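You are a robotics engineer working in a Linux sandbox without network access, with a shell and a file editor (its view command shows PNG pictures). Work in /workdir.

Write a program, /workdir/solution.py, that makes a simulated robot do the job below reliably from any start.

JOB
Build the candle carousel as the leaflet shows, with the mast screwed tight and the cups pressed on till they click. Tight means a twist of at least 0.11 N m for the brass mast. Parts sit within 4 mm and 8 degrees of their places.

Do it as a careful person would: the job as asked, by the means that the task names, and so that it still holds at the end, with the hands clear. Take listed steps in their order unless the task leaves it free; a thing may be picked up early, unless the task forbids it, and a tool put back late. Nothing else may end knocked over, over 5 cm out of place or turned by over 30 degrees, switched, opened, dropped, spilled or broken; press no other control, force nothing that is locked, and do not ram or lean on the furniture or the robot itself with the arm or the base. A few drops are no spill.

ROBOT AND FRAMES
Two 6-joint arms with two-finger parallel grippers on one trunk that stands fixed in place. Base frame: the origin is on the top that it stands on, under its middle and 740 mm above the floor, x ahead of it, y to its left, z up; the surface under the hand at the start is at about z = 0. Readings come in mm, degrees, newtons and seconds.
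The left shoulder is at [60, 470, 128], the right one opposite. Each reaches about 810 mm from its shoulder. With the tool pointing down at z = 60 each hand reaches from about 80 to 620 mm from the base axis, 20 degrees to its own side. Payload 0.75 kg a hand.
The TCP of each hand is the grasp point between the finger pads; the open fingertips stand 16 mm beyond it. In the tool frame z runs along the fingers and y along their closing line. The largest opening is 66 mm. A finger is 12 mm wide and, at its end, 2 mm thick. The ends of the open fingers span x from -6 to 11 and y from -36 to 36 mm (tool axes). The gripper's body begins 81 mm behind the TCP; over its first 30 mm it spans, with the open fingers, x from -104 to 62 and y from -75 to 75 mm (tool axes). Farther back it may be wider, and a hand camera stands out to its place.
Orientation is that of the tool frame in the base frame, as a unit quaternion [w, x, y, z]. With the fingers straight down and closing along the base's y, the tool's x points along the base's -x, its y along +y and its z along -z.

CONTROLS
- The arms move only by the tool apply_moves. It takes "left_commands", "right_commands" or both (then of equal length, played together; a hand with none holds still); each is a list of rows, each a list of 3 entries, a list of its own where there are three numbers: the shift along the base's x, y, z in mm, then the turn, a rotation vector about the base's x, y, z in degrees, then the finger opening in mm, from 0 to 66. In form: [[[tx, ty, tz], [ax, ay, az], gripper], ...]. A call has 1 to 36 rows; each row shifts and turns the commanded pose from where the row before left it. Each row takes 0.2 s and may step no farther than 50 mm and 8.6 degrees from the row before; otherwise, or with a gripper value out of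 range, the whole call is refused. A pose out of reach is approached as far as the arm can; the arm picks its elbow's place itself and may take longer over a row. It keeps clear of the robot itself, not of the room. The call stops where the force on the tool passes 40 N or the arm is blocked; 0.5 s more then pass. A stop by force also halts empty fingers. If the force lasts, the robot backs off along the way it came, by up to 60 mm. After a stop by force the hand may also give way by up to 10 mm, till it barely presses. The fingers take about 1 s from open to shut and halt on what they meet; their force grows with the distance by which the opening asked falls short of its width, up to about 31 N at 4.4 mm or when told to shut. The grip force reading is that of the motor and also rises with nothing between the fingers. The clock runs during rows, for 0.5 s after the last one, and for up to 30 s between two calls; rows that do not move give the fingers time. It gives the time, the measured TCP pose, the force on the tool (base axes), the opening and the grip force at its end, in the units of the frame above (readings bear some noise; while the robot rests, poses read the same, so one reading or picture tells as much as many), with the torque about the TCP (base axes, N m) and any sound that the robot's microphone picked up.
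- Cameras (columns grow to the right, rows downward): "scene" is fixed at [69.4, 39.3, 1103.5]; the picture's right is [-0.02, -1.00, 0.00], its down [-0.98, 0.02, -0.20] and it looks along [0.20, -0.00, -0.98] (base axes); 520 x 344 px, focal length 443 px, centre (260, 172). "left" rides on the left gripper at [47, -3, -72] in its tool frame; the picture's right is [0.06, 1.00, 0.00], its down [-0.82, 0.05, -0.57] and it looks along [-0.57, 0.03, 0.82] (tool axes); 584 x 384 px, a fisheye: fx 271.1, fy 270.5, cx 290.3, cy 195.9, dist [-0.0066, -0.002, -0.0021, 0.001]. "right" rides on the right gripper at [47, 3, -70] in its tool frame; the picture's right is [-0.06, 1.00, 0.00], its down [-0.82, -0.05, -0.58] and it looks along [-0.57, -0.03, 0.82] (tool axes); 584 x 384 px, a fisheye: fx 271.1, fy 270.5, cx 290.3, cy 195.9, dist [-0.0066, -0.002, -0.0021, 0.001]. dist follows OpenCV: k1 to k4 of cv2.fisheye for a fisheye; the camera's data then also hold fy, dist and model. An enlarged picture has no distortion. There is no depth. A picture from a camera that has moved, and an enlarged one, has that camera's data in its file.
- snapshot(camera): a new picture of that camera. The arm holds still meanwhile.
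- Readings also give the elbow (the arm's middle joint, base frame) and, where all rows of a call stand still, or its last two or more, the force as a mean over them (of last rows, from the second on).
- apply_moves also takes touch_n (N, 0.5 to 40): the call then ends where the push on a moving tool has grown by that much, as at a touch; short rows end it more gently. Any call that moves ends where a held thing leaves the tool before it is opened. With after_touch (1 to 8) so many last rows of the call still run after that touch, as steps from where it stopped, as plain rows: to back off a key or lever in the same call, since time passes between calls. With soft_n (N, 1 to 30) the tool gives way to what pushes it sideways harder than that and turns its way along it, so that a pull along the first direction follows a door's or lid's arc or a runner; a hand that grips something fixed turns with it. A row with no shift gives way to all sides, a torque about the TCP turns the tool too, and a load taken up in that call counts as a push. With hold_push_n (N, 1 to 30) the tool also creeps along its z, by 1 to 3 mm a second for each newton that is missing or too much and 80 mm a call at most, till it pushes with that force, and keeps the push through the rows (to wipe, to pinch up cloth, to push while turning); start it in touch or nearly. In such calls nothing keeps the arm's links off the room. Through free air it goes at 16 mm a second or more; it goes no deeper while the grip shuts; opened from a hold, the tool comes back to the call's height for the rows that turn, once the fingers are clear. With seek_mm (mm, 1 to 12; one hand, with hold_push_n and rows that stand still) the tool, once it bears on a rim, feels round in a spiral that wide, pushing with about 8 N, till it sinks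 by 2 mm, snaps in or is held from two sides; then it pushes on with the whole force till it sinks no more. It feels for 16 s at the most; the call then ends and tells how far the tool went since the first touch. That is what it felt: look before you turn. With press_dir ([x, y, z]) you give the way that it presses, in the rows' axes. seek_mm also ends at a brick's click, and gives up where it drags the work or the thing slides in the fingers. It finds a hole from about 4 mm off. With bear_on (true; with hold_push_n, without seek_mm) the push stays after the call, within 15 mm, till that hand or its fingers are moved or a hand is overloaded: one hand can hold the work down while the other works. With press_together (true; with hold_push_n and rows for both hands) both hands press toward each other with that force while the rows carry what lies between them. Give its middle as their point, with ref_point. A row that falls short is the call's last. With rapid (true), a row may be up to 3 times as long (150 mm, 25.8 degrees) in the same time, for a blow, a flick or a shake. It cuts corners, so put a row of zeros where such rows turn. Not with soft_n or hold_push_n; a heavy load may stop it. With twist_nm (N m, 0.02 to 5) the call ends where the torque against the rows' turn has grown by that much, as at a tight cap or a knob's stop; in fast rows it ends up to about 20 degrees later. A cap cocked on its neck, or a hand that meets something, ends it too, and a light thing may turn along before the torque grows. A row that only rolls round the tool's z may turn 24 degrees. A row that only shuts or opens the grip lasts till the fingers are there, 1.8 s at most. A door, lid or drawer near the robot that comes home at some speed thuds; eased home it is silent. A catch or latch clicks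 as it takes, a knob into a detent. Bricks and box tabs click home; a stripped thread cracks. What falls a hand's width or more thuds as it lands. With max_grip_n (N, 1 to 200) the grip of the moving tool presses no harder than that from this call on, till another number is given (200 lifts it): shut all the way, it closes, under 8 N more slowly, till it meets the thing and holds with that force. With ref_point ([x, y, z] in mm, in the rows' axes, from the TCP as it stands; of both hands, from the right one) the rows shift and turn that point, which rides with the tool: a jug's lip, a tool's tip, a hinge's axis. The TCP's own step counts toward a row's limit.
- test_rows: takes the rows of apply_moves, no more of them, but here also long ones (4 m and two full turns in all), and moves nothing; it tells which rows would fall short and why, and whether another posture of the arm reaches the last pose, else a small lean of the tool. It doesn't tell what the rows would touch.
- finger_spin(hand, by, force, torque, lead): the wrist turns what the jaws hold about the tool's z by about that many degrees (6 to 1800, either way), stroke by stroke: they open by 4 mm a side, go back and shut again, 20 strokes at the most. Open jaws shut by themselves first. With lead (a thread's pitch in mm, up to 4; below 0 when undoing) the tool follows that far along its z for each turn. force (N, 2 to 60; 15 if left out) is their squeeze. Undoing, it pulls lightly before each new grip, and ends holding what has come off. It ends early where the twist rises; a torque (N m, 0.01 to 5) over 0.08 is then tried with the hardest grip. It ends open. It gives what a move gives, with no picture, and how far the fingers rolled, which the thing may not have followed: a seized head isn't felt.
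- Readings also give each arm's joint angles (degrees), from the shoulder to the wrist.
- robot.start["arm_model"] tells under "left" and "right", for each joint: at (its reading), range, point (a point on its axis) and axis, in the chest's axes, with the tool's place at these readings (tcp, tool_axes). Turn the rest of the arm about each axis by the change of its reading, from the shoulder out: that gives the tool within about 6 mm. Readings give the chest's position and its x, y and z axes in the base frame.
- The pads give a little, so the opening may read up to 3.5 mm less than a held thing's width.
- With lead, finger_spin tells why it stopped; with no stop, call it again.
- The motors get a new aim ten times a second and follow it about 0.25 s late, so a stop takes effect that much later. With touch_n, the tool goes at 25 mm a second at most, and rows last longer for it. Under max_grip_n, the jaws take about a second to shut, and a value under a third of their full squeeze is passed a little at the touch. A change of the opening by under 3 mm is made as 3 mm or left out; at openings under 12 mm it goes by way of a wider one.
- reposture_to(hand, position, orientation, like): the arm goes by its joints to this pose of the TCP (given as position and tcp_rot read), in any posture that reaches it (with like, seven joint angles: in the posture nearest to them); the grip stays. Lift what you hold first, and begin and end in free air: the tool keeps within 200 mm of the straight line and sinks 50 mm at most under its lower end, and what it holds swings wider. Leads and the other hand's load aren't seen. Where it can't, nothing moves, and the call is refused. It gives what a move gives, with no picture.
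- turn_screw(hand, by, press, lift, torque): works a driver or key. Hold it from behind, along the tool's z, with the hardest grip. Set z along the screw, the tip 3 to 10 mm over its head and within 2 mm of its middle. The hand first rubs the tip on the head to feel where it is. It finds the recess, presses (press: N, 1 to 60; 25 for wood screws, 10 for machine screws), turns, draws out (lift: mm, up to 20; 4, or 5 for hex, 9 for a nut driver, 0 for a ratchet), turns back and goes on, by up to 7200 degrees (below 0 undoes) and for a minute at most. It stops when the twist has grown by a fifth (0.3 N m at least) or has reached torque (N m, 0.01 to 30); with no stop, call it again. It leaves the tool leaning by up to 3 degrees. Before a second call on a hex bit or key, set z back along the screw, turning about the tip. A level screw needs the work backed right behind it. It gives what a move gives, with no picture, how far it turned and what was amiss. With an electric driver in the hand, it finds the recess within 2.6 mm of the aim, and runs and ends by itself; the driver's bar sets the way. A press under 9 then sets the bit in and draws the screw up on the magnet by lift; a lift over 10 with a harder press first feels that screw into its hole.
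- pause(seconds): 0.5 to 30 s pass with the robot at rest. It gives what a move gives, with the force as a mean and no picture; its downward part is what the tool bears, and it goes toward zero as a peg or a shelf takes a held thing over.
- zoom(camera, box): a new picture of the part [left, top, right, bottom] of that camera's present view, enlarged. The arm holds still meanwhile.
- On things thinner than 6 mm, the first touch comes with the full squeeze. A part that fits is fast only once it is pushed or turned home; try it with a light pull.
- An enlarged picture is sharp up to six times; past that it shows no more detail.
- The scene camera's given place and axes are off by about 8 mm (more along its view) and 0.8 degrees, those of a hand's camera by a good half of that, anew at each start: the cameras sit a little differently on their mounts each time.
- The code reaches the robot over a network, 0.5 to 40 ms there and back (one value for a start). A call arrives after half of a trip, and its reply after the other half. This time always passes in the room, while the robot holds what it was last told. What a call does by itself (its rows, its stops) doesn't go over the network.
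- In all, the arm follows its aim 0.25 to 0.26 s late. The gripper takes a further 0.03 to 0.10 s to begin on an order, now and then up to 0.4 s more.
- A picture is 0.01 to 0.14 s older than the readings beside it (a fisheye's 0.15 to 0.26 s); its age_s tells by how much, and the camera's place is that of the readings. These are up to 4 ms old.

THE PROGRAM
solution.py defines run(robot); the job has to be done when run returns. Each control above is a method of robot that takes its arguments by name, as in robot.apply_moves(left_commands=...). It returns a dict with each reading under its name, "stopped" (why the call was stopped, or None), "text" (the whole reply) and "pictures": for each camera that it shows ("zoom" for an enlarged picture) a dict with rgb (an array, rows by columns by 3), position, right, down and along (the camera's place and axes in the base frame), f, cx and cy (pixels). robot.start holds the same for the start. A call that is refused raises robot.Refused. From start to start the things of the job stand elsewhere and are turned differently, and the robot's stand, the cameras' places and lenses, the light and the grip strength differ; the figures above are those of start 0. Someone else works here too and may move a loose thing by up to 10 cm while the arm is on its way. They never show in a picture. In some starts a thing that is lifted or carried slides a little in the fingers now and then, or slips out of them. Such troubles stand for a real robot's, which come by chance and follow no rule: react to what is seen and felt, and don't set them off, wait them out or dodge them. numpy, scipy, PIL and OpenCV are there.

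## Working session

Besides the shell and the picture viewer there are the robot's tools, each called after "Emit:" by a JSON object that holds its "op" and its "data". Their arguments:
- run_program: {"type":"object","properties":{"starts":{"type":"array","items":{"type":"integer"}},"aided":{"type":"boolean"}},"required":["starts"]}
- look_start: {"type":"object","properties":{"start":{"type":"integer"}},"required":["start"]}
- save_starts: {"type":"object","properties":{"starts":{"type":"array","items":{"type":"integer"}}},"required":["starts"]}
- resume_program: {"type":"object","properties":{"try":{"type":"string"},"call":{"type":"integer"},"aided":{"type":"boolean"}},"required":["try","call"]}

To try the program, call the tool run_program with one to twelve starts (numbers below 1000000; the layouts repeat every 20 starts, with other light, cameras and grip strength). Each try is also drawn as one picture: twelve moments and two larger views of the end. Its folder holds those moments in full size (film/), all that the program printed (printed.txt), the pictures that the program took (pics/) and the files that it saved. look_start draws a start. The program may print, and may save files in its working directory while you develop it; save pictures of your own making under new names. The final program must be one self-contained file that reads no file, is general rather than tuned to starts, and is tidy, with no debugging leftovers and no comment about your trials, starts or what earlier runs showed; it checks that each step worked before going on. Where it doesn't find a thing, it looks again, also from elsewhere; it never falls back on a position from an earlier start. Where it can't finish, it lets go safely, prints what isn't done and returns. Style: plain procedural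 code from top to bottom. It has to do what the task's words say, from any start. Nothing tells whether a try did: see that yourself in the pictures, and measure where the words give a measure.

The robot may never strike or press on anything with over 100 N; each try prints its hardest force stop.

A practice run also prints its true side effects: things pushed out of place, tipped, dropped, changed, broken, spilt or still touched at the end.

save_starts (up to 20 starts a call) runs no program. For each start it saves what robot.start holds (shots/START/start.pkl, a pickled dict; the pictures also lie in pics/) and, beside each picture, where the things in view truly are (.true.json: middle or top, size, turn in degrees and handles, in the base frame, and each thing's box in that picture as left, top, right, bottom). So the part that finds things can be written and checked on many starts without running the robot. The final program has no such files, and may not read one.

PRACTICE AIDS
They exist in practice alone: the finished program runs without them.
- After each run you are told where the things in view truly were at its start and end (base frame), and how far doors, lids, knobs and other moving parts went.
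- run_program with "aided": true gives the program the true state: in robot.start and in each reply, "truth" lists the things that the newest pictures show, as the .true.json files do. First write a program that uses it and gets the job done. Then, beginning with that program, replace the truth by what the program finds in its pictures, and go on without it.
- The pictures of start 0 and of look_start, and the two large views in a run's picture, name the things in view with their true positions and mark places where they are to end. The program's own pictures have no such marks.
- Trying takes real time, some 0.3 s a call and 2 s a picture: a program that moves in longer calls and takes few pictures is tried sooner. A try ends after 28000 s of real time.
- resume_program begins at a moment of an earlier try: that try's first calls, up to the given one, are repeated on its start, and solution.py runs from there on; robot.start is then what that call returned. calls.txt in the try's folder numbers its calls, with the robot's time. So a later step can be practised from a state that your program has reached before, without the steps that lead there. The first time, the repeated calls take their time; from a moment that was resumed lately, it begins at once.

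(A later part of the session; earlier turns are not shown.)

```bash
        pose, support = sight(close_up(hand, extent(name), 12 if attempt else 24), name, 6 if attempt else 18, [10, 10, 4, tilt, tilt, 6])
        if support < 0.42:
            slide(hand, backed(goal(), 50))
            find_again(name)
            return False
        thing["pose"] = pose
        miss = tool_pose(hand)[:3, :3].T @ miss_of(tool_pose(hand), goal(), grip["pinch"])[:3]
        if np.all(np.abs(miss) < np.array([1.4, 1.2, 1.4]) + 0.5 * attempt):
            break
        if not attempt:
            if grip_merit(hand, thing["kind"], pose, azimuth, lean, obstacles([name, *bearers(name)])) < -2:
                return False
            slide(hand, backed(goal(), 25))
            slide(hand, backed(goal(), 8), speed=0.6)
        slide(hand, goal(), speed=0.5)
        settle(hand, goal(), grip["pinch"], 0.8, 1.0, 1.5, 5)
    thing["in hand"], ARM[hand]["load"] = inverse(tool_pose(hand)) @ thing["pose"], name
    wait(hand, 1, 0, max_grip_n=grip["force"])
    wait(hand, 2)
    if holds(hand):
        sight_load(hand)
        slide(hand, moved(tool_pose(hand), 45 * unit(UP + thing["pose"][:3, 2] * [1, 1, np.sign(thing["pose"][2, 2])])), speed=0.4)
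    if holds(hand):
        sight_load(hand)
    return holds(hand)


def bearers(name):
    """The things that the part stands in or on."""
    foot = pose_of(name)[:3, 3]
    return [other for other, thing in THINGS.items() if thing["built"] and other != name and thing["kind"] == ONTO[THINGS[name]["kind"]]
            and np.linalg.norm((pose_of(other)[:3, 3] - foot)[:2]) < (70 if other == "base" else 12)]


def over(hand, seat, height):
    """The tool's pose that holds the load so high over its seat."""
    return moved(seat, height * UP) @ inverse(THINGS[ARM[hand]["load"]]["in hand"])


def above(hand, seat):
    return pose_of(ARM[hand]["load"])[2, 3] - seat[2, 3]


def hover(hand, seat, height):
    """Comes to rest with the load's foot over the seat, and notes how the arm hangs when nothing touches it."""
    arm = ARM[hand]
    slide(hand, over(hand, seat, height), speed=0.3)
    settle(hand, over(hand, seat, height), THINGS[arm["load"]]["in hand"][:3, 3])
    arm["hanging"] = arm["command"] - true_joints(hand) - arm["slack"]


def push(hand, force):
    """Presses down with this force from where the tool is; with none, it takes all strain off the arm."""
    reply = play(hand, [true_joints(hand) + ARM[hand]["hanging"] + lag_for(hand, -force * UP)] * 3)
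    ARM[hand]["slack"] = np.zeros(6)
    return reply


def let_go(hand):
    arm = ARM[hand]
    thing = THINGS[arm["load"]]
    push(hand, 0)
    thing["pose"], arm["load"] = pose_of(arm["load"]), None
    wait(hand, 3, GRIPS[thing["kind"]]["open"])
    slide(hand, backed(tool_pose(hand), 50), speed=0.5)


def set_down(hand, spot):
    """Stands the load on the mat."""
    name = ARM[hand]["load"]
    if not go(hand, over(hand, spot, 30)) or not holds(hand):
        return False
    sight_load(hand)
    hover(hand, spot, 5)
    slide(hand, over(hand, spot, -2), step=3, speed=0.15)
    push(hand, 4)
    let_go(hand)
    THINGS[name]["pose"] = spot
    return True


def fetch(kind, seat, parent):
    """Brings a loose part into a grip that serves at the seat, by way of the mat if need be.

    Returns the hand and the spin that the part gets at the seat, or None.
    """
    for _ in range(8):
        names = [name for name in named(kind) if not THINGS[name]["built"]]
        if not names:
            return None
        putting = merits(names[0], seat, [parent])
        if kind == "mast":
            putting[:, 1:] = -99
        taking = {name: merits(name, pose_of(name), bearers(name)) for name in names}
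        plan, name = max((best_move(kind, taking[name], putting, GRIPS[kind]["symmetry"]), name) for name in names)
        spot = None
        if plan[0] < 4 and kind != "star":
            best = plan[0] + 2
            for place in free_spots(name):
                there = merits(name, place, [])
                onward = best_move(kind, there, putting, AZIMUTHS.step)[0]
                first, part = max((best_move(kind, taking[part], there, AZIMUTHS.step), part) for part in names)
                if min(first[0], onward) + 0.1 * onward > best:
                    best, plan, name, spot = min(first[0], onward) + 0.1 * onward, first, part, place
        worth, hand, lean, azimuth, spin = plan
        if worth < -4:
            return None
        if pick(hand, name, lean, azimuth):
            if spot is None:
                return hand, spin
            if not set_down(hand, spot @ frame(axes=about(2, spin))) and ARM[hand]["load"]:
                return None
    return None


# ---------------------------------------------------------------- putting together

ONTO = {"mast": "base", "cup": "base", "candle": "cup", "fan": "mast", "star": "fan"}
# how high over its seat a part first touches, and below which height it is surely in
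FITS = {"mast": (9.6, 6.5), "cup": (7.5, 3.5), "candle": (18.0, 13.5), "fan": (22.0, 17.5), "star": (14.0, 10.0)}


def shift_carousel(change):
    for thing in THINGS.values():
        if thing["built"]:
            thing["pose"] = change @ thing["pose"]


def sight_parent(hand, parent, reach):
    """Measures from here where the thing is that takes the load."""
    was = pose_of(parent)
    points = carry(was, [(0, 0, 155), (0, 0, 85)]) if parent == "mast" else extent(parent)
    tilt, spin = {"base": (0.2, 3), "fan": (2, 10)}.get(parent, (0.3, 0.1))
    pose, support = sight(close_up(hand, points), parent, reach, [reach, reach, 1.5, tilt, tilt, spin])
    if support > 0.4:
        shift_carousel(frame(pose[:3, 3], about(2, azimuth_of(pose[:3, 0]))) @ inverse(frame(was[:3, 3], about(2, azimuth_of(was[:3, 0]))))
                       if parent == "base" else frame(pose[:3, 3] - was[:3, 3]))
        if parent == "fan":
            THINGS[parent]["pose"] = pose
    return support > 0.4


def seat_on(parent, point, spin=0):
    return frame(carry(pose_of(parent), point), about(2, azimuth_of(THINGS["base"]["pose"][:3, 0]) + spin))


def insert(hand, parent, point, spin):
    """Lines the load up over its seat by sight and lowers it in. Returns the seat, or None where it won't go in."""
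    thing = THINGS[ARM[hand]["load"]]
    touch, inside = FITS[thing["kind"]]
    if not go(hand, over(hand, seat_on(parent, point, spin), touch + 28)):
        return None
    for attempt in range(9):
        wait(hand, 1)
        if not holds(hand):
            return None
        sight_load(hand)
        sight_parent(hand, parent, 4 if attempt else 12)
        seat = seat_on(parent, point, spin)
        if attempt:
            aim = moved(seat, 0.9 * (attempt > 2) * heading(140 * attempt))
            hover(hand, aim, touch + 2)
            deeper = over(hand, aim, inside - 3.5)
            slide(hand, deeper, step=3, speed=0.15)
            for _ in range(2):
                if above(hand, seat) > inside:
                    nudge(hand, deeper, thing["in hand"][:3, 3])
            if above(hand, seat) <= inside and holds(hand):
                sight_load(hand)
                if above(hand, seat) <= inside + 1:
                    return seat
            if not holds(hand):
                return None
            push(hand, 0)
        slide(hand, over(hand, seat, touch + 10), speed=0.4)
    return None


def roll(hand, to, step, **options):
    start = ARM[hand]["command"]
    count = max(1, int(np.ceil(abs(to - start[5]) / step)))
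    return play(hand, list(np.linspace(start, [*start[:5], to], count + 1)[1:]), **options)


def twist_felt(hand):
    return -np.dot(RUN["read"][hand + "_wrist_torque"], read_pose(hand)[:3, 2])


def regrip_mast(hand):
    """Opens, rolls the wrist back and takes hold of the mast again, on its axis."""
    arm, mast = ARM[hand], THINGS["mast"]
    push(hand, 0)
    mast["pose"], arm["load"] = frame(pose_of("mast")[:3, 3]), None
    wait(hand, 2, 34)
    if not arm["anchored"]:
        anchor(hand)
    roll(hand, -150, 20)
    pose, support = sight(close_up(hand, extent("mast")), "mast", 5, [3, 3, 3, 0.5, 0.5, 1])
    if support > 0.4:
        mast["pose"] = frame(pose[:3, 3], mast["pose"][:3, :3])
    goal = grip_pose("mast", mast["pose"], azimuth_of(tool_pose(hand)[:3, 1]) - 90, 0)
    settle(hand, goal, GRIPS["mast"]["pinch"], 0.5, 3.0, 0.6, 5)
    arm["hanging"] = arm["command"] - true_joints(hand) - arm["slack"]
    mast["in hand"], arm["load"] = inverse(tool_pose(hand)) @ mast["pose"], "mast"
    wait(hand, 1, 0, max_grip_n=15)
    wait(hand, 1)


def screw_tight(hand):
    """Turns the mast down stroke by stroke and tightens it. Tells whether the twist was reached."""
    arm = ARM[hand]
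    for _ in range(10):
        push(hand, 3)
        if roll(hand, 150, 12, twist_nm=0.07)["stopped"] and holds(hand):
            if arm["command"][5] > 115:
                regrip_mast(hand)
            wait(hand, 2, 0, max_grip_n=200)
            push(hand, 5)
            twists = [0.0]
            while len(twists) < 13 and min(twists[-2:]) < 0.18:
                roll(hand, arm["command"][5] + 3, 1.5)
                twists.append(twist_felt(hand))
            if max(np.convolve(twists, np.ones(3) / 3, "same")) > 0.135 or min(twists[-2:]) >= 0.18:
                return True
        if not holds(hand):
            return False
        regrip_mast(hand)
    return False


def press_home(hand, seat):
    """Presses the cup on, harder and harder, till it clicks."""
    for force in (8, 14, 19, 24, 29, 34):
        reply = push(hand, force)
        if "snap" in reply["text"] or "click" in reply["text"]:
            return True
        if reply["stopped"] or above(hand, seat) > FITS["cup"][1] + 1:
            break
    return False


def mount(kind, parent, point):
    """One step of the leaflet. Returns the name of the part that sits in its place, or None."""
    for _ in range(4):
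        fetched = fetch(kind, seat_on(parent, point), parent)
        if not fetched:
            return None
        hand, spin = fetched
        name = ARM[hand]["load"]
        seat = insert(hand, parent, point, spin)
        if seat is None:
            if ARM[hand]["load"]:
                return None
            continue
        if kind == "mast":
            fast = screw_tight(hand)
        elif kind == "cup":
            fast = press_home(hand, seat)
        else:
            slide(hand, over(hand, seat, -0.5), step=3, speed=0.15)
            fast = not push(hand, 3)["stopped"]
        if not holds(hand):
            continue
        let_go(hand)
        if fast and sits(hand, name, parent, point, spin):
            return name
    return None


def sits(hand, name, parent, point, spin):
    """Checks by sight that the part is in its place."""
    wait(hand, 1)
    if name == "mast":
        inspect_base(hand)
    else:
        sight_parent(hand, parent, 5)
    seat = THINGS[name]["pose"] = seat_on(parent, point, spin)
    leeway = [3, 3, 4, 4, 4, 10]
    pose, support = sight(close_up(hand, extent(name)), name, 6, leeway)
    if support < 0.45 or not in_place(pose, seat):
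        pose, support = inspect(name, 10, leeway)
    if support < 0.45:
        find_again(name)
    elif in_place(pose, seat):
        THINGS[name].update(pose=pose if name == "fan" else seat, built=True)
    else:
        THINGS[name]["pose"] = pose
    return name in THINGS and THINGS[name]["built"]


def in_place(pose, seat):
    return np.linalg.norm(pose[:3, 3] - seat[:3, 3]) < 3.5 and angle_between(pose[:3, 2], UP) < 7.5


def inspect_base(hand):
    """Measures anew where the base stands, which the screwing may have shifted."""
    was = THINGS["base"]["pose"]
    for azimuth, lean, distance in BASE_VIEWS:
        if look_from(hand, carry(was, BASE_TOP * UP), -SIDE[hand] * azimuth, lean, distance):
            view = close_up(hand, extent("base"), 24)
            guesses = [was @ frame(axes=about(2, spin)) for spin in sorted(range(-40, 41, 5), key=abs)]
            pose, support = locate([view], BASE[:1] + BASE[2:], guesses, 25, (was, was, [20, 20, 0.5, 0.1, 0.1, 30]), screens_for(view, "base"))
            if support > 0.6:
                return shift_carousel(frame([*pose[:2, 3], was[2, 3]], about(2, azimuth_of(pose[:3, 0]))) @ inverse(was))


def hardest_first(kind, seats):
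    """The seats in the order of how little room each leaves the hands once the others are taken."""
    def room_at(seat):
        name = named(kind)[0]
        others = [balls_of(kind, seat_on(*other)) for other in seats if other is not seat]
        balls = np.vstack([obstacles([name, seat[0]]), *others])
        hands = [hand for hand in HANDS if any(np.linalg.norm(pose_of(part)[:3, 3] - SHOULDER[hand]) < 600 for part in named(kind))]
        return max(grip_merit(hand, kind, seat_on(*seat), azimuth, lean, balls)
                   for hand in hands or HANDS for lean in LEANS for azimuth in AZIMUTHS)
    return sorted(seats, key=room_at)


def build():
    """Goes through the leaflet's steps and returns what is left undone."""
    if not calibrate():
        return "the base was not found"
    missing = [name for name in survey() if name not in HOLDER.values()]
    if missing:
        return "not found: " + ", ".join(missing)
    if not mount("mast", "base", 14.4 * UP):
        return "the mast is not screwed on; no cups, candles, fan wheel or star"
    for parent, point in hardest_first("cup", [("base", peg + 14.2 * UP) for peg in PEGS]):
        if not mount("cup", parent, point):
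            return "not all cups are pressed on; no candles, fan wheel or star"
    for parent, point in hardest_first("candle", [(cup, 11 * UP) for cup in named("cup")]):
        if not mount("candle", parent, point):
            return "not all candles are in their cups; no fan wheel or star"
    if not mount("fan", "mast", 128 * UP):
        return "the fan wheel is not on the mast; no star"
    if not mount("star", "fan", 26 * UP):
        return "the star is not on the fan wheel"
    return None


def run(robot):
    RUN.update(robot=robot, read=robot.start, floor=175.0)
    undone = build()
    for hand in HANDS:
        park(hand)
    print("Not done: " + undone if undone else "The carousel is built.")
E
python3 - <<'E'
s=open('/workdir/src/50_handle.py').read()
a=s.index('def sight_load'); b=s.index('# ---------------------------------------------------------------- choosing')
s=s[:a]+'''def sight_load(hand):
    """Measures how the load sits in the hand."""
    name = ARM[hand]["load"]
    view, pose, tool, thing = close_up(hand, extent(name)), pose_of(name), tool_pose(hand), THINGS[name]
    pivot = tool @ frame(GRIPS[thing["kind"]]["pinch"])
    pose, support = locate([view], SHAPES[thing["kind"]], [pose], 6, (pivot, pose, [3, 1, 3, 1, 5, 3]), screens_for(view, name))
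    if support > 0.4:
        thing["in hand"] = inverse(tool) @ pose
    return support


def inspect(name, reach, leeway, looks=3):
    """Goes to look at a thing from the sides that show most of it. Returns its pose and the support."""
    kind, pose, middle = THINGS[name]["kind"], pose_of(name), extent(name).mean(0)
    options = []
    for hand, azimuth, lean in itertools.product(HANDS, range(-180, 180, 30), (15, 35, 50)):
        tool = viewpoint(hand, middle, azimuth, lean, 240 if kind == "mast" else 200)
        if tool is not None and not any(ARM[either]["load"] for either in HANDS if either != hand):
            view = dict(ARM[hand]["lens"], pose=tool @ ARM[hand]["mount"], screens=[])
            shown = outline(view, SHAPES[kind], pose, screens_for(view, name), 2.0)[2].sum()
            options.append((shown * (1 + 0.3 * (not parked(hand))) + 0.1 * ease(hand, solve(hand, tool)), hand, azimuth, lean))
    best = pose, 0.0
    while options and looks and best[1] < 0.6:
        _, hand, azimuth, lean = max(options)
        options = [option for option in options if abs((option[2] - azimuth + 180) % 360 - 180) > 40]
        if look_from(hand, middle, azimuth, lean, 240 if kind == "mast" else 200):
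            best = max(best, sight(close_up(hand, extent(name), 12 + reach), name, reach, leeway), key=lambda fit: fit[1])
            looks -= 1
    return best


'''+s[b:]
a=s.index('GRIPS = {'); b=s.index('LEANS =')
s=s[:a]+'''GRIPS = {"mast": {"height": 96, "pinch": (0, 0, 12), "open": 44, "width": 18.9, "force": 200, "lean": 0, "symmetry": 15},
         "cup": {"height": 21, "pinch": (2.5, 0, 12), "open": 40, "width": 19.0, "force": 200, "lean": 30, "symmetry": 15},
         "candle": {"height": 56, "pinch": (2, 0, 9), "open": 34, "width": 12.8, "force": 20, "lean": 25, "symmetry": 15},
         "fan": {"height": 28, "pinch": (2, 0, 12), "open": 40, "width": 18.0, "force": 200, "lean": 20, "symmetry": 45},
         "star": {"height": 35, "pinch": (2, 0, 10), "open": 32, "width": 9.7, "force": 20, "lean": 20, "symmetry": 180}}
'''+s[b:]
open('/workdir/src/50_handle.py','w').write(s)
E
cat > dev/h.py <<'E'


# ---- dev harness
import pickle,time,functools,traceback,os
np.set_printoptions(suppress=True,precision=1,linewidth=200)
LOG=[]; T0=time.time(); OUT=[]; DEPTH=[0]
def note(*a):
    OUT.append('%4d '%RUN.get('n',0)+'  '*DEPTH[0]+' '.join(str(x) for x in a))
_view_of=view_of
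def view_of(hand,picture):
    v=_view_of(hand,picture)
    LOG.append(dict(v,image=cv2.imencode('.png',picture['rgb'])[1],tag=RUN.get('tag',''),mount=ARM[hand]['mount'],truth=RUN.get('truth'),n=RUN.get('n',0),things={k:dict(t) for k,t in THINGS.items()},load=ARM[hand]['load'],tool=tool_pose(hand)))
    return v
_call=call
def call(name,**a):
    r=_call(name,**a); RUN['n']=RUN.get('n',0)+1
    if 'truth' in r: RUN['truth']=r['truth']
    extra=[l for l in r['text'].split('\n') if l and not l.startswith(('left_','right_','clock','chest','right joints','left joints','taken','head pan','stops so far','hardest press')) and 'has an f' not in l]
    if extra: note('!!',name,extra)
    return r
def truth(kind,near):
    key={'candle':'chime','base':'iron'}.get(kind,kind)
    c=[t for t in RUN.get('truth') or [] if key in t['name']]
    c.sort(key=lambda t:np.linalg.norm(np.array(t['centre'])-near))
    return '%s y%d t%d z%d'%([int(x) for x in c[0]['centre']],c[0]['yaw'],c[0]['tilt'],c[0]['foot_top_z'][0]) if c else ''
def state():
    RUN.setdefault('states',{})[RUN['n']]=pickle.dumps((ARM if 0 else {h:{k:(x if k!='lens' else dict(x,image=np.zeros((384,584,0)))) for k,x in ARM[h].items()} for h in HANDS},THINGS,{k:RUN[k] for k in ('floor','mat') if k in RUN}))
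def restore(robot,folder,n):
    a,t,r=pickle.loads(pickle.load(open('/workdir/runs/%s/states.pkl'%folder,'rb'))[n]); ARM.update(a); THINGS.update(t); RUN.update(r,robot=robot,read=robot.start,truth=robot.start.get('truth'),n=n)
def short(x):
    if isinstance(x,np.ndarray): return str(twist_of(x)) if x.shape==(4,4) else str(x)
    if isinstance(x,float): return '%.2f'%x
    if isinstance(x,(tuple,list)): return '('+' '.join(short(y) for y in x[:12])+')'
    if isinstance(x,dict): return '.'
    return str(x)
def traced(name,enter=False,more=None,save=False):
    f=globals()[name]
    def g(*a,**k):
        if save: state()
        if enter: note('>',name,short(a)); DEPTH[0]+=1; tag=RUN.get('tag'); RUN['tag']=name
        pre=more(None,None,*a) if more else None
        try: r=f(*a,**k)
        finally:
            if enter: DEPTH[0]-=1; RUN['tag']=tag
        text=more((r,),pre,*a) if more else short(r)
        if text is not None: note('<' if enter else ' ',name,text)
        return r
    globals()[name]=g
_locate=locate
def locate(views,model,*a,**k):
    r=_locate(views,model,*a,**k)
    kind=[n for n,m in SHAPES.items() if m[0] is model[0]]
    for e in LOG[-3:]:
        if kind and any(e['joints'] is v['joints'] for v in views): e.setdefault('fits',[]).append((kind[0],r[0],r[1]))
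    return r
def m_sight(r,pre,view,name,*a):
    if r is None: return pose_of(name)
    p,s=r[0]; return '#%d %s %.2f d%s tilt %.1f at %s  %s'%(len(LOG)-1,name,s,p[:3,3]-pre[:3,3],angle_between(p[:3,2],UP),p[:3,3],truth(THINGS[name]['kind'],p[:3,3]+[0,0,25]))
def m_load(r,pre,h):
    n=ARM[h]['load']
    if r is None: return pose_of(n)
    p=pose_of(n); return '#%d %.2f d%s turn %.1f tilt %.1f open %.1f  %s'%(len(LOG)-1,r[0],p[:3,3]-pre[:3,3],angle_between(p[:3,2],pre[:3,2]),angle_between(p[:3,2],UP),opening(h),truth(THINGS[n]['kind'],p[:3,3]+[0,0,25]))
def rel(h):
    if not ARM[h]['load'] or 'seat' not in RUN: return ''
    p=pose_of(ARM[h]['load']); return 'at %s tilt %s'%(p[:3,3]-RUN['seat'][:3,3],np.degrees(p[:2,2]))
def m_above(r,pre,h,seat):
    RUN['seat']=seat
    if r is not None and RUN.get('last above')!=RUN['n']: RUN['last above']=RUN['n']; return rel(h)
def m_hover(r,pre,h,seat,z):
    RUN['seat']=seat
    return RUN['n'] if r is None else '%s calls %d'%(rel(h),RUN['n']-pre)
for n in ('calibrate','survey','mount','fetch','set_down','screw_tight','press_home','sits','find_again','inspect','inspect_base','pick','insert','let_go'):
    traced(n,True,save=n in('mount','insert','find_again','sits','screw_tight'))
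traced('sight',more=m_sight); traced('sight_load',more=m_load); traced('above',more=m_above); traced('hover',more=m_hover)
traced('push',more=lambda r,pre,h,F: r and 'F%d %s %s'%(F,rel(h),RUN['read'][h+'_force']))
traced('roll',more=lambda r,pre,h,*a: r and 'j5 %.0f twist %.3f open %.1f tcp %s %s %s'%(ARM[h]['command'][5],twist_felt(h),opening(h),tool_pose(h)[:3,3],truth('base',0),truth('mast',0)))
traced('travel',more=lambda r,pre,h,goal,*a: r and (None if r[0] else 'FAILED %s %s'%(h,short(goal))))
traced('search',more=lambda r,pre,v,kind: r and '%s %s %s'%(kind,short(r[0]),truth(kind,r[0][0][:3,3]) if r[0][0] is not None else ''))
traced('sight_base',more=lambda r,pre,h,rough: r and '%s %s'%(h,short(r[0][1:])))
traced('find_mount'); traced('adjust')
def guarded(f,robot):
    try: f(robot)
    except BaseException: note(traceback.format_exc()); print('CRASH',traceback.format_exc()[-300:])
    note('end: real',round(time.time()-T0),'clock',RUN['read']['clock'])
    open('log.txt','w').write('\n'.join(OUT)+'\n'); pickle.dump(LOG,open('log.pkl','wb')); pickle.dump(RUN.get('states',{}),open('states.pkl','wb'))
_run=run
def run(robot):
    RUN['truth']=robot.start.get('truth'); guarded(_run,robot)
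E
cd dev; python3 - <<'E'
s=open('core.py').read()
s=s.replace("""    L=pickle.load(open(d+'/log.pkl','rb'))
""","""    L=pickle.load(open(d+'/log.pkl','rb'))
    for v in L:
        if v['image'].ndim<3: v['image']=cv2.imdecode(v['image'],1)
""").replace("screens=lambda v:[own_fingers(v)]","screens=lambda v:[]")
open('core.py','w').write(s)
s=open('v.py').read().replace(",[own_fingers(v)],im=im",",im=im"); open('v.py','w').write(s)
E
cat > t3.py <<'E'
from t import *
for n in eval(sys.argv[1]):
    scene(n); t0=time.time(); o=[]
    RUN['floor']=35; RUN['mat']=((GRID[...,0]>THINGS['base']['pose'][0,3]-165)&(GRID[...,0]<THINGS['base']['pose'][0,3]+145))*1.0
    for k,t in THINGS.items(): t['built']=k=='base'
    import t as M
    G=fetch.__globals__
    def pick(h,name,lean,az): ARM[h]['load']=None; G['_n']=name; o.append('%s %s%d/%d'%(name.replace('candle','cn'),h[0],lean,az)); return True
    def set_down(h,spot): THINGS[G['_n']]['pose']=spot; o.append('VIA%s'%(spot[:2,3]-THINGS['base']['pose'][:2,3]).round()); return True
    bm=G.setdefault('_bm',G['best_move']); W=[]
    def best_move(*a): r=bm(*a); W.append(r); return r
    G.update(pick=pick,set_down=set_down,best_move=best_move)
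    def mount(kind,parent,point):
        r=fetch(kind,seat_on(parent,point),parent)
        if not r: o.append('FAIL '+kind); return
        k=len([x for x in named(kind) if not THINGS[x]['built']])
        THINGS[G['_n']].update(pose=seat_on(parent,point),built=True); o.append('s%d w%.0f |'%(r[1],max(W[-k:])[0]))
    mount('mast','base',14.4*UP)
    for p in hardest_first("cup", [("base", peg + 14.2 * UP) for peg in PEGS]): mount('cup',*p)
    for p in hardest_first("candle", [(cup, 11 * UP) for cup in named("cup")]): mount('candle',*p)
    mount('fan','mast',128*UP); mount('star','fan',26*UP)
    print(n,THINGS['base']['pose'][:2,3],' '.join(o),'%.0fs'%(time.time()-t0),flush=True)
E
(python3 t3.py "range(0,10)" > /tmp/a.txt & python3 t3.py "range(10,20)" > /tmp/b.txt; wait); cat /tmp/a.txt /tmp/b.txt
```

```text
0 [355. -40.] mast l10/-75 VIA[-125.    0.] mast r0/-180 s0 w12 | cup 1 r40/135 s0 w14 | cup 3 r50/-45 s30 w14 | cup 2 r40/120 s-30 w9 | cn 3 r50/120 s15 w12 | cn 1 r40/-45 s30 w12 | cn 2 r20/60 s0 w16 | fan l30/-75 s0 w16 | star r40/90 s0 w7 | 7s
1 [355. -40.] mast l10/-75 VIA[-125.    0.] mast r0/-180 s0 w12 | cup 1 r50/135 s0 w15 | cup 3 r50/-15 s0 w15 | cup 2 r40/60 s30 w15 | cn 3 r50/120 s15 w12 | cn 1 r40/-45 s30 w12 | cn 2 r20/60 s0 w16 | fan l40/-90 s0 w15 | star r40/90 s0 w7 | 6s
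2 [355.  60.] mast l0/-180 s0 w16 | cup 1 l50/-135 s0 w15 | cup 2 l40/-105 s15 w15 | cup 3 r40/120 s-30 w15 | cn 1 l40/-45 s15 w15 | cn 2 l50/-45 s-90 w11 | cn 3 r20/60 s0 w16 | fan l20/-90 s0 w16 | star l20/-90 s0 w10 | 4s
3 [355.  10.] mast l0/-180 s0 w14 | cup 2 l50/-105 s-15 w11 | cup 1 r40/90 s0 w15 | cup 3 r50/15 s-15 w11 | cn 1 l50/-45 s15 w10 | cn 3 r50/120 s0 w8 | cn 2 r20/60 s0 w16 | fan l20/-60 s0 w16 | star l30/-90 s0 w8 | 7s
4 [355.  60.] mast l0/-180 s0 w16 | cup 2 l50/-105 s-30 w14 | cup 3 r40/90 s0 w15 | cup 1 l40/30 s-120 w15 | cn 1 l40/-45 s15 w15 | cn 2 l50/-45 s-90 w11 | cn 3 r20/60 s0 w16 | fan l20/-90 s0 w16 | star l20/-90 s0 w10 | 5s
5 [355.  60.] mast l0/-180 s0 w16 | cup 2 l40/-90 s0 w15 | cup 1 r50/120 s0 w9 | cup 3 r40/75 s15 w15 | cn 1 l40/-45 s15 w15 | cn 2 l50/-45 s-90 w11 | cn 3 r20/60 s0 w16 | fan l20/-90 s0 w16 | star l20/-90 s0 w10 | 4s
6 [355.  10.] mast l0/-180 s0 w16 | cup 3 r50/90 s30 w11 | cup 2 r40/75 s15 w15 | cup 1 l40/-90 s0 w15 | cn 1 l50/-45 s15 w10 | cn 3 r50/120 s0 w8 | cn 2 r20/60 s0 w16 | fan l20/-60 s0 w16 | star l30/-90 s0 w8 | 7s
7 [355.  10.] mast l0/-180 s0 w14 | cup 2 r50/120 s0 w11 | cup 3 l40/-30 s0 w15 | cup 1 r40/120 s-30 w9 | cn 1 l50/-45 s15 w10 | cn 3 r50/120 s0 w8 | cn 2 r20/60 s0 w16 | fan l20/-60 s0 w16 | star l30/-90 s0 w8 | 7s
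8 [355.  60.] mast l0/-180 s0 w16 | cup 1 l50/-30 s-105 w14 | cup 2 l40/-105 s15 w9 | cup 3 r40/90 s0 w15 | cn 1 l40/-45 s15 w15 | cn 2 l50/-45 s-90 w11 | cn 3 r20/60 s0 w16 | fan l30/-150 s45 w15 | star l20/-90 s0 w10 | 5s
9 [305.  10.] mast l0/-180 s0 w12 | cup 2 r40/-30 s15 w11 | cup 3 r50/30 s105 w14 | cup 1 r50/0 s30 w14 | cn 1 l40/-75 s-15 w12 | cn 3 r40/120 s15 w12 | cn 2 r20/60 s0 w16 | fan l20/-75 s0 w16 | star l20/90 s-180 w8 | 5s
10 [355.  60.] mast l0/-180 s0 w16 | cup 1 l40/-105 s-30 w14 | cup 2 l30/-60 s0 w8 | cup 3 r40/135 s-45 w15 | cn 1 l40/-45 s15 w15 | cn 2 l50/-45 s-90 w11 | cn 3 r20/60 s0 w16 | fan l20/-45 s0 w16 | star l20/-90 s0 w10 | 4s
11 [355.  10.] mast l0/-180 s0 w14 | cup 1 r50/120 s0 w11 | cup 2 r40/120 s-30 w15 | cup 3 l40/-105 s15 w9 | cn 1 l50/-45 s15 w10 | cn 3 r50/120 s0 w8 | cn 2 r20/60 s0 w16 | fan l20/-45 s0 w16 | star l30/-90 s0 w8 | 7s
12 [305.  10.] mast l0/-180 s0 w12 | cup 2 r50/135 s0 w15 | cup 3 r40/30 s0 w15 | cup 1 l50/-45 s15 w12 | cn 1 l40/-75 s-15 w12 | cn 3 r40/120 s15 w12 | cn 2 r20/60 s0 w16 | fan l20/-75 s0 w16 | star l20/90 s-180 w8 | 5s
13 [305.  10.] mast l0/-180 s0 w12 | cup 3 l40/-75 s45 w15 | cup 2 r40/135 s0 w15 | cup 1 r40/-30 s60 w15 | cn 1 l40/-75 s-15 w12 | cn 3 r40/120 s15 w12 | cn 2 r20/60 s0 w16 | fan l20/-90 s0 w16 | star l20/90 s-180 w8 | 4s
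14 [355.  60.] mast l0/-180 s0 w16 | cup 3 l40/-135 s0 w9 | cup 1 r50/-15 s15 w6 | cup 2 r50/0 s30 w10 | cn 1 l40/-45 s15 w15 | cn 2 l50/-45 s-90 w11 | cn 3 r20/60 s0 w16 | fan l20/-45 s0 w16 | star l20/-90 s0 w10 | 4s
15 [305.  10.] mast l0/-180 s0 w12 | cup 1 l40/-135 s0 w15 | cup 2 r40/0 s30 w15 | cup 3 l40/-105 s0 w9 | cn 1 l40/-75 s-15 w12 | cn 3 r40/120 s15 w12 | cn 2 r20/60 s0 w16 | fan l20/-90 s0 w16 | star l20/90 s-180 w8 | 5s
16 [305.  10.] mast l0/-180 s0 w12 | cup 2 l50/-135 s0 w15 | cup 3 r40/45 s-15 w15 | cup 1 r40/-15 s0 w11 | cn 1 l40/-75 s-15 w12 | cn 3 r40/120 s15 w12 | cn 2 r20/60 s0 w16 | fan l20/-90 s0 w16 | star l20/90 s-180 w8 | 5s
17 [305.  10.] mast l0/-180 s0 w12 | cup 3 r50/135 s0 w15 | cup 2 r40/0 s30 w15 | cup 1 l40/-15 s-15 w15 | cn 1 l40/-75 s-15 w12 | cn 3 r40/120 s15 w12 | cn 2 r20/60 s0 w16 | fan l20/-75 s0 w16 | star l20/90 s-180 w8 | 5s
18 [355.  60.] mast l0/-180 s0 w16 | cup 2 l50/-30 s-105 w14 | cup 1 l40/0 s-90 w15 | cup 3 r40/0 s30 w15 | cn 1 l40/-45 s15 w15 | cn 2 l50/-45 s-90 w11 | cn 3 r20/60 s0 w16 | fan l20/-90 s0 w16 | star l20/-90 s0 w10 | 5s
19 [355. -40.] mast l10/-75 VIA[-125.    0.] mast r0/-180 s0 w12 | cup 2 r50/135 s0 w15 | cup 1 r40/105 s-15 w15 | cup 3 l40/-105 s15 w9 | cn 3 r50/120 s15 w12 | cn 1 r40/-45 s30 w12 | cn 2 r20/60 s0 w16 | fan l30/-75 s0 w16 | star r40/90 s0 w7 | 8s
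```

```bash
cd /workdir && ls && wc -l src/*.py dev/*.py && cat build.sh && cat src/00_head.py src/10_kin.py src/20_move.py
```

```text
build.sh
dev
mont.py
pics
runs
shots
solution.py
src
start0
view
    83 src/00_head.py
    64 src/10_kin.py
   122 src/20_move.py
   257 src/30_see.py
    52 src/35_shapes.py
   172 src/38_plan.py
    61 src/40_calib.py
   126 src/45_search.py
    49 src/47_start.py
   124 src/50_handle.py
   382 src/60_steps.py
    47 dev/armcal.py
    19 dev/cal_base.py
    18 dev/cal_base2.py
    51 dev/core.py
    60 dev/dims.py
    13 dev/e1.py
    26 dev/e2.py
    25 dev/e3.py
    30 dev/e4.py
    19 dev/e5.py
    21 dev/e6.py
    22 dev/fing.py
    27 dev/fing2.py
    88 dev/h.py
    72 dev/harness.py
     8 dev/j1.py
    15 dev/kin0.py
     9 dev/ld.py
    43 dev/lib0.py
    18 dev/s1.py
    48 dev/s2.py
    11 dev/s3.py
    19 dev/sv.py
    31 dev/t.py
    20 dev/t2.py
    22 dev/t3.py
    13 dev/v.py
    73 dev/vis0.py
    26 dev/x.py
  2386 total
#!/bin/bash
cd /workdir; cat src/*.py > solution.py; for f in "$@"; do cat dev/$f.py >> solution.py; done; python3 -c "import ast;ast.parse(open('solution.py').read())"
"""Builds the candle carousel: mast, three cups, three candles, fan wheel, star.

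Lengths are in mm, angles in degrees, poses are 4 x 4 matrices in the base frame.
"""
import itertools

import cv2
import numpy as np
from scipy.ndimage import gaussian_filter1d, maximum_filter1d
from scipy.optimize import least_squares
from scipy.spatial.transform import Rotation

HANDS = ("left", "right")
SIDE = {"left": 1, "right": -1}
UP = np.array([0.0, 0.0, 1.0])
RUN = {}        # the robot and its newest readings
ARM = {}        # for each hand: calibration, commanded pose, load
THINGS = {}     # for each thing found: its kind and pose


# ---------------------------------------------------------------- geometry

def unit(v):
    v = np.asarray(v, float)
    return v / (np.linalg.norm(v, axis=-1, keepdims=True) + 1e-12)


def turn(vector):
    return Rotation.from_rotvec(np.radians(vector)).as_matrix()


def turn_of(matrix):
    return np.degrees(Rotation.from_matrix(matrix).as_rotvec())


def frame(position=(0, 0, 0), axes=np.eye(3)):
    pose = np.eye(4)
    pose[:3, :3], pose[:3, 3] = axes, position
    return pose


def inverse(pose):
    return frame(-pose[:3, :3].T @ pose[:3, 3], pose[:3, :3].T)


def carry(pose, points):
    return np.asarray(points, float) @ pose[:3, :3].T + pose[:3, 3]


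def moved(pose, shift):
    return frame(pose[:3, 3] + shift, pose[:3, :3])


def twist(six):
    return frame(six[:3], turn(six[3:]))


def twist_of(pose):
    return np.r_[pose[:3, 3], turn_of(pose[:3, :3])]


def heading(azimuth):
    return np.array([np.cos(np.radians(azimuth)), np.sin(np.radians(azimuth)), 0.0])


def azimuth_of(vector):
    return np.degrees(np.arctan2(vector[1], vector[0]))


def angle_between(a, b):
    return np.degrees(np.arccos(np.clip(unit(a) @ unit(b), -1, 1)))


def swing(a, b):
    """The shortest turn that takes direction a to direction b."""
    return turn(unit(np.cross(a, b)) * angle_between(a, b))


def tool_axes(azimuth, lean):
    """Fingers down, then leant so that they point toward the azimuth; the camera trails."""
    return turn([0, 0, azimuth]) @ turn([0, -lean, 0]) @ np.diag([-1.0, 1.0, -1.0])


# ---------------------------------------------------------------- the arms' kinematics

SHOULDER = {"left": np.array([60.0, 470.0, 128.0]), "right": np.array([60.0, -470.0, 128.0])}
UPPER_ARM, FOREARM, WRIST_TO_TCP = np.array([60.0, 0.0, 300.0]), 300.0, 200.0
FLANGE = np.array([[0.0, 0.0, 1.0], [0.0, 1.0, 0.0], [-1.0, 0.0, 0.0]])
JOINT_LOW = np.array([-165, -60, 14, -160, 14, -168])
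JOINT_HIGH = np.array([165, 65, 160, 160, 119, 168])


def about(axis, angle):
    c, s = np.cos(np.radians(angle)), np.sin(np.radians(angle))
    i, j = (axis + 1) % 3, (axis + 2) % 3
    axes = np.eye(3)
    axes[i, i], axes[j, j], axes[j, i], axes[i, j] = c, c, s, -s
    return axes


def chain(hand, q):
    """The tool's pose, the elbow and the wrist at these joint angles."""
    axes = about(2, q[0]) @ about(1, q[1])
    elbow = SHOULDER[hand] + axes @ UPPER_ARM
    axes = axes @ about(1, q[2] - 90)
    wrist = elbow + FOREARM * axes[:, 0]
    axes = axes @ about(0, q[3]) @ about(1, q[4]) @ about(0, q[5])
    return frame(wrist + WRIST_TO_TCP * axes[:, 0], axes @ FLANGE), elbow, wrist


def solve(hand, pose):
    """Joint angles, elbow up, for a tool pose; the arm is stretched where the pose is too far."""
    w = pose[:3, 3] - WRIST_TO_TCP * pose[:3, 2] - SHOULDER[hand]
    out, far, upper = np.hypot(w[0], w[1]), np.linalg.norm(w), np.linalg.norm(UPPER_ARM)
    rise = np.arctan2(w[2], out) + np.arccos(np.clip((upper**2 + far**2 - FOREARM**2) / (2 * upper * far), -1, 1))
    pitch = -np.degrees(np.arctan2(w[2] - upper * np.sin(rise), out - upper * np.cos(rise)))
    shoulder = np.degrees(np.arctan2(UPPER_ARM[2], UPPER_ARM[0]) - rise)
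    m = (about(2, azimuth_of(w)) @ about(1, pitch)).T @ pose[:3, :3] @ FLANGE.T
    wrist = np.degrees([np.arctan2(m[1, 0], -m[2, 0]), np.arccos(np.clip(m[0, 0], -1, 1)), np.arctan2(m[0, 1], m[0, 2])])
    return np.r_[azimuth_of(w), shoulder, pitch - shoulder + 90, wrist]


def joint_error(q, errors):
    """True minus read joint angles: an offset for each joint, and sag by its lever."""
    fore = np.cos(np.radians(q[1] + q[2] - 90))
    upper = np.sin(np.radians(q[1] + 11))
    return errors[:6] + np.array([0, errors[6] * (upper + fore), errors[7] * fore, 0, 0, 0])


def read_pose(hand):
    w, x, y, z = RUN["read"][hand + "_tcp_rot"]
    return frame(RUN["read"][hand + "_position"], Rotation.from_quat([x, y, z, w]).as_matrix())


def true_joints(hand):
    q = solve(hand, read_pose(hand))
    return q + joint_error(q, ARM[hand]["errors"])


def tool_pose(hand):
    return chain(hand, true_joints(hand))[0]


def opening(hand):
    return RUN["read"][hand + "_gripper_width"]


# ---------------------------------------------------------------- moving

JOINT_STEP = np.array([7.0, 6.0, 7.0, 12.0, 10.0, 14.0])
DEAD_BAND = np.array([0.11, 0.65, 0.27, 0.13, 0.16, 0.09])  # half the play that friction gives each joint
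STIFFNESS = np.array([1.3, 5.5, 7.0, 1.2, 1.3, 0.15])       # N m for each degree that a joint lags
NIMBLE = np.array([0.1, 0.05, 0.15, 0.6, 0.6, 0.6])         # how readily each joint is used for small corrections


def call(name, **arguments):
    reply = getattr(RUN["robot"], name)(**arguments)
    if "clock" in reply:
        RUN["read"] = reply
    return reply


def anchor(hand):
    """Tells the arm its whole pose anew, in free air, since rows only ever add to the last command."""
    arm = ARM[hand]
    pose = chain(hand, arm["command"])[0]
    x, y, z, w = Rotation.from_matrix(pose[:3, :3]).as_quat()
    call("reposture_to", hand=hand, position=pose[:3, 3].tolist(), orientation=[w, x, y, z], like=RUN["read"][hand + "_joint angles"])
    arm["anchored"] = True


def play(hand, joints, grip=None, **options):
    """Commands these joint angles, a row each. Returns the last reply."""
    arm = ARM[hand]
    if grip is not None:
        arm["grip"] = float(grip)
    for first in range(0, len(joints), 36):
        way, was = np.array([arm["command"], *joints[first:first + 36]]), read_pose(hand)
        poses = [chain(hand, q)[0] for q in way]
        rows = [[(b[:3, 3] - a[:3, 3]).round(3).tolist(), turn_of(b[:3, :3] @ a[:3, :3].T).round(3).tolist(), arm["grip"]]
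                for a, b in zip(poses, poses[1:])]
        reply = call("apply_moves", **{hand + "_commands": rows}, **options)
        for step in np.diff(way, axis=0):
            arm["slack"] = np.clip(arm["slack"] + step, -DEAD_BAND, DEAD_BAND)
        arm["command"] = way[-1]
        if reply["stopped"]:
            along = np.linspace(way[:-1], way[1:], 20).reshape(-1, 6)
            reached = way[0] + solve(hand, read_pose(hand)) - solve(hand, was)
            pose = chain(hand, along[np.linalg.norm(along - reached, axis=1).argmin()])[0]
            pose[:3, 3] = poses[0][:3, 3] + read_pose(hand)[:3, 3] - was[:3, 3]
            arm.update(command=solve(hand, pose), anchored=False)
            break
    return reply


def paced(hand, start, goals, speed=1.0):
    """Rows from the start through the goals, small enough for the arm."""
    rows = []
    for goal in goals:
        count = max(1, int(np.ceil(np.max(np.abs(goal - start) / JOINT_STEP) / speed)))
        while True:
            steps = np.linspace(start, goal, count + 1)
            poses = [chain(hand, q)[0] for q in steps]
            sizes = [twist_of(inverse(a) @ b) for a, b in zip(poses, poses[1:])]
            if max(max(np.linalg.norm(s[:3]) / 40, np.linalg.norm(s[3:]) / 8) for s in sizes) <= speed:
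                break
            count += 1 + count // 6
        rows += list(steps[1:])
        start = goal
    return rows


def follow(hand, path, speed=1.0, **options):
    """Goes through a path of true joint angles, leading each joint by its dead band."""
    arm = ARM[hand]
    before = true_joints(hand)
    bias = arm["command"] - before - arm["slack"]
    goals, lead = [], arm["slack"]
    for q in path:
        lead = np.where(np.abs(q - before) > 0.03 + 0.2 * DEAD_BAND, np.sign(q - before) * DEAD_BAND, lead)
        goals.append(q + bias + lead)
        before = q
    return play(hand, paced(hand, arm["command"], goals, speed), **options)


def line(hand, start, goal, step=12.0):
    """Joint angles along the straight way between two tool poses."""
    change = turn_of(goal[:3, :3] @ start[:3, :3].T)
    shift = goal[:3, 3] - start[:3, 3]
    count = max(1, int(np.ceil(max(np.linalg.norm(shift) / step, np.linalg.norm(change) / 5))))
    return [solve(hand, frame(start[:3, 3] + shift * s, turn(change * s) @ start[:3, :3]))
            for s in np.arange(1, count + 1) / count]


def slide(hand, goal, step=12.0, **options):
    return follow(hand, line(hand, tool_pose(hand), goal, step), **options)


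def wait(hand, rows=2, grip=None, **options):
    return play(hand, [ARM[hand]["command"]] * rows, grip, **options)


def miss_of(pose, goal, point):
    return np.r_[carry(goal, point) - carry(pose, point), turn_of(goal[:3, :3] @ pose[:3, :3].T)]


def nudge(hand, goal, point, height=1.2, tilt=1.2):
    """One small move that takes a point of the tool frame toward its goal, mostly by the nimble joints."""
    q, scale = true_joints(hand), np.array([0.15, 0.15, 0.4 * height, 0.5 * tilt, 0.5 * tilt, 0.8])
    miss, *nudged = [miss_of(chain(hand, q + step)[0], goal, point) / scale for step in (0, *0.01 * np.eye(6))]
    slopes = (miss - nudged).T / 0.01
    return follow(hand, [q + 0.85 * np.linalg.solve(slopes.T @ slopes + np.diag(NIMBLE**-2), slopes.T @ miss)])


def settle(hand, goal, point, within=0.5, height=1.2, tilt=1.2, tries=7):
    """Nudges till the point is at its goal, and returns how far it is still off sideways."""
    for attempt in range(tries + 1):
        miss = miss_of(tool_pose(hand), goal, point)
        worst = max(np.hypot(*miss[:2]) / within, abs(miss[2]) / height, np.hypot(*miss[3:5]) / tilt)
        if attempt == tries or worst < 1 + 0.12 * attempt:
            return np.hypot(*miss[:2])
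        nudge(hand, goal, point, height, tilt)


def lag_for(hand, force):
    """By how much the command has to lead the joints for the tool to push with this force."""
    q = true_joints(hand)
    levers = np.array([chain(hand, q + 0.01 * one)[0][:3, 3] - chain(hand, q)[0][:3, 3] for one in np.eye(6)])
    return levers @ force / np.radians(0.01) / 1000 / STIFFNESS
```

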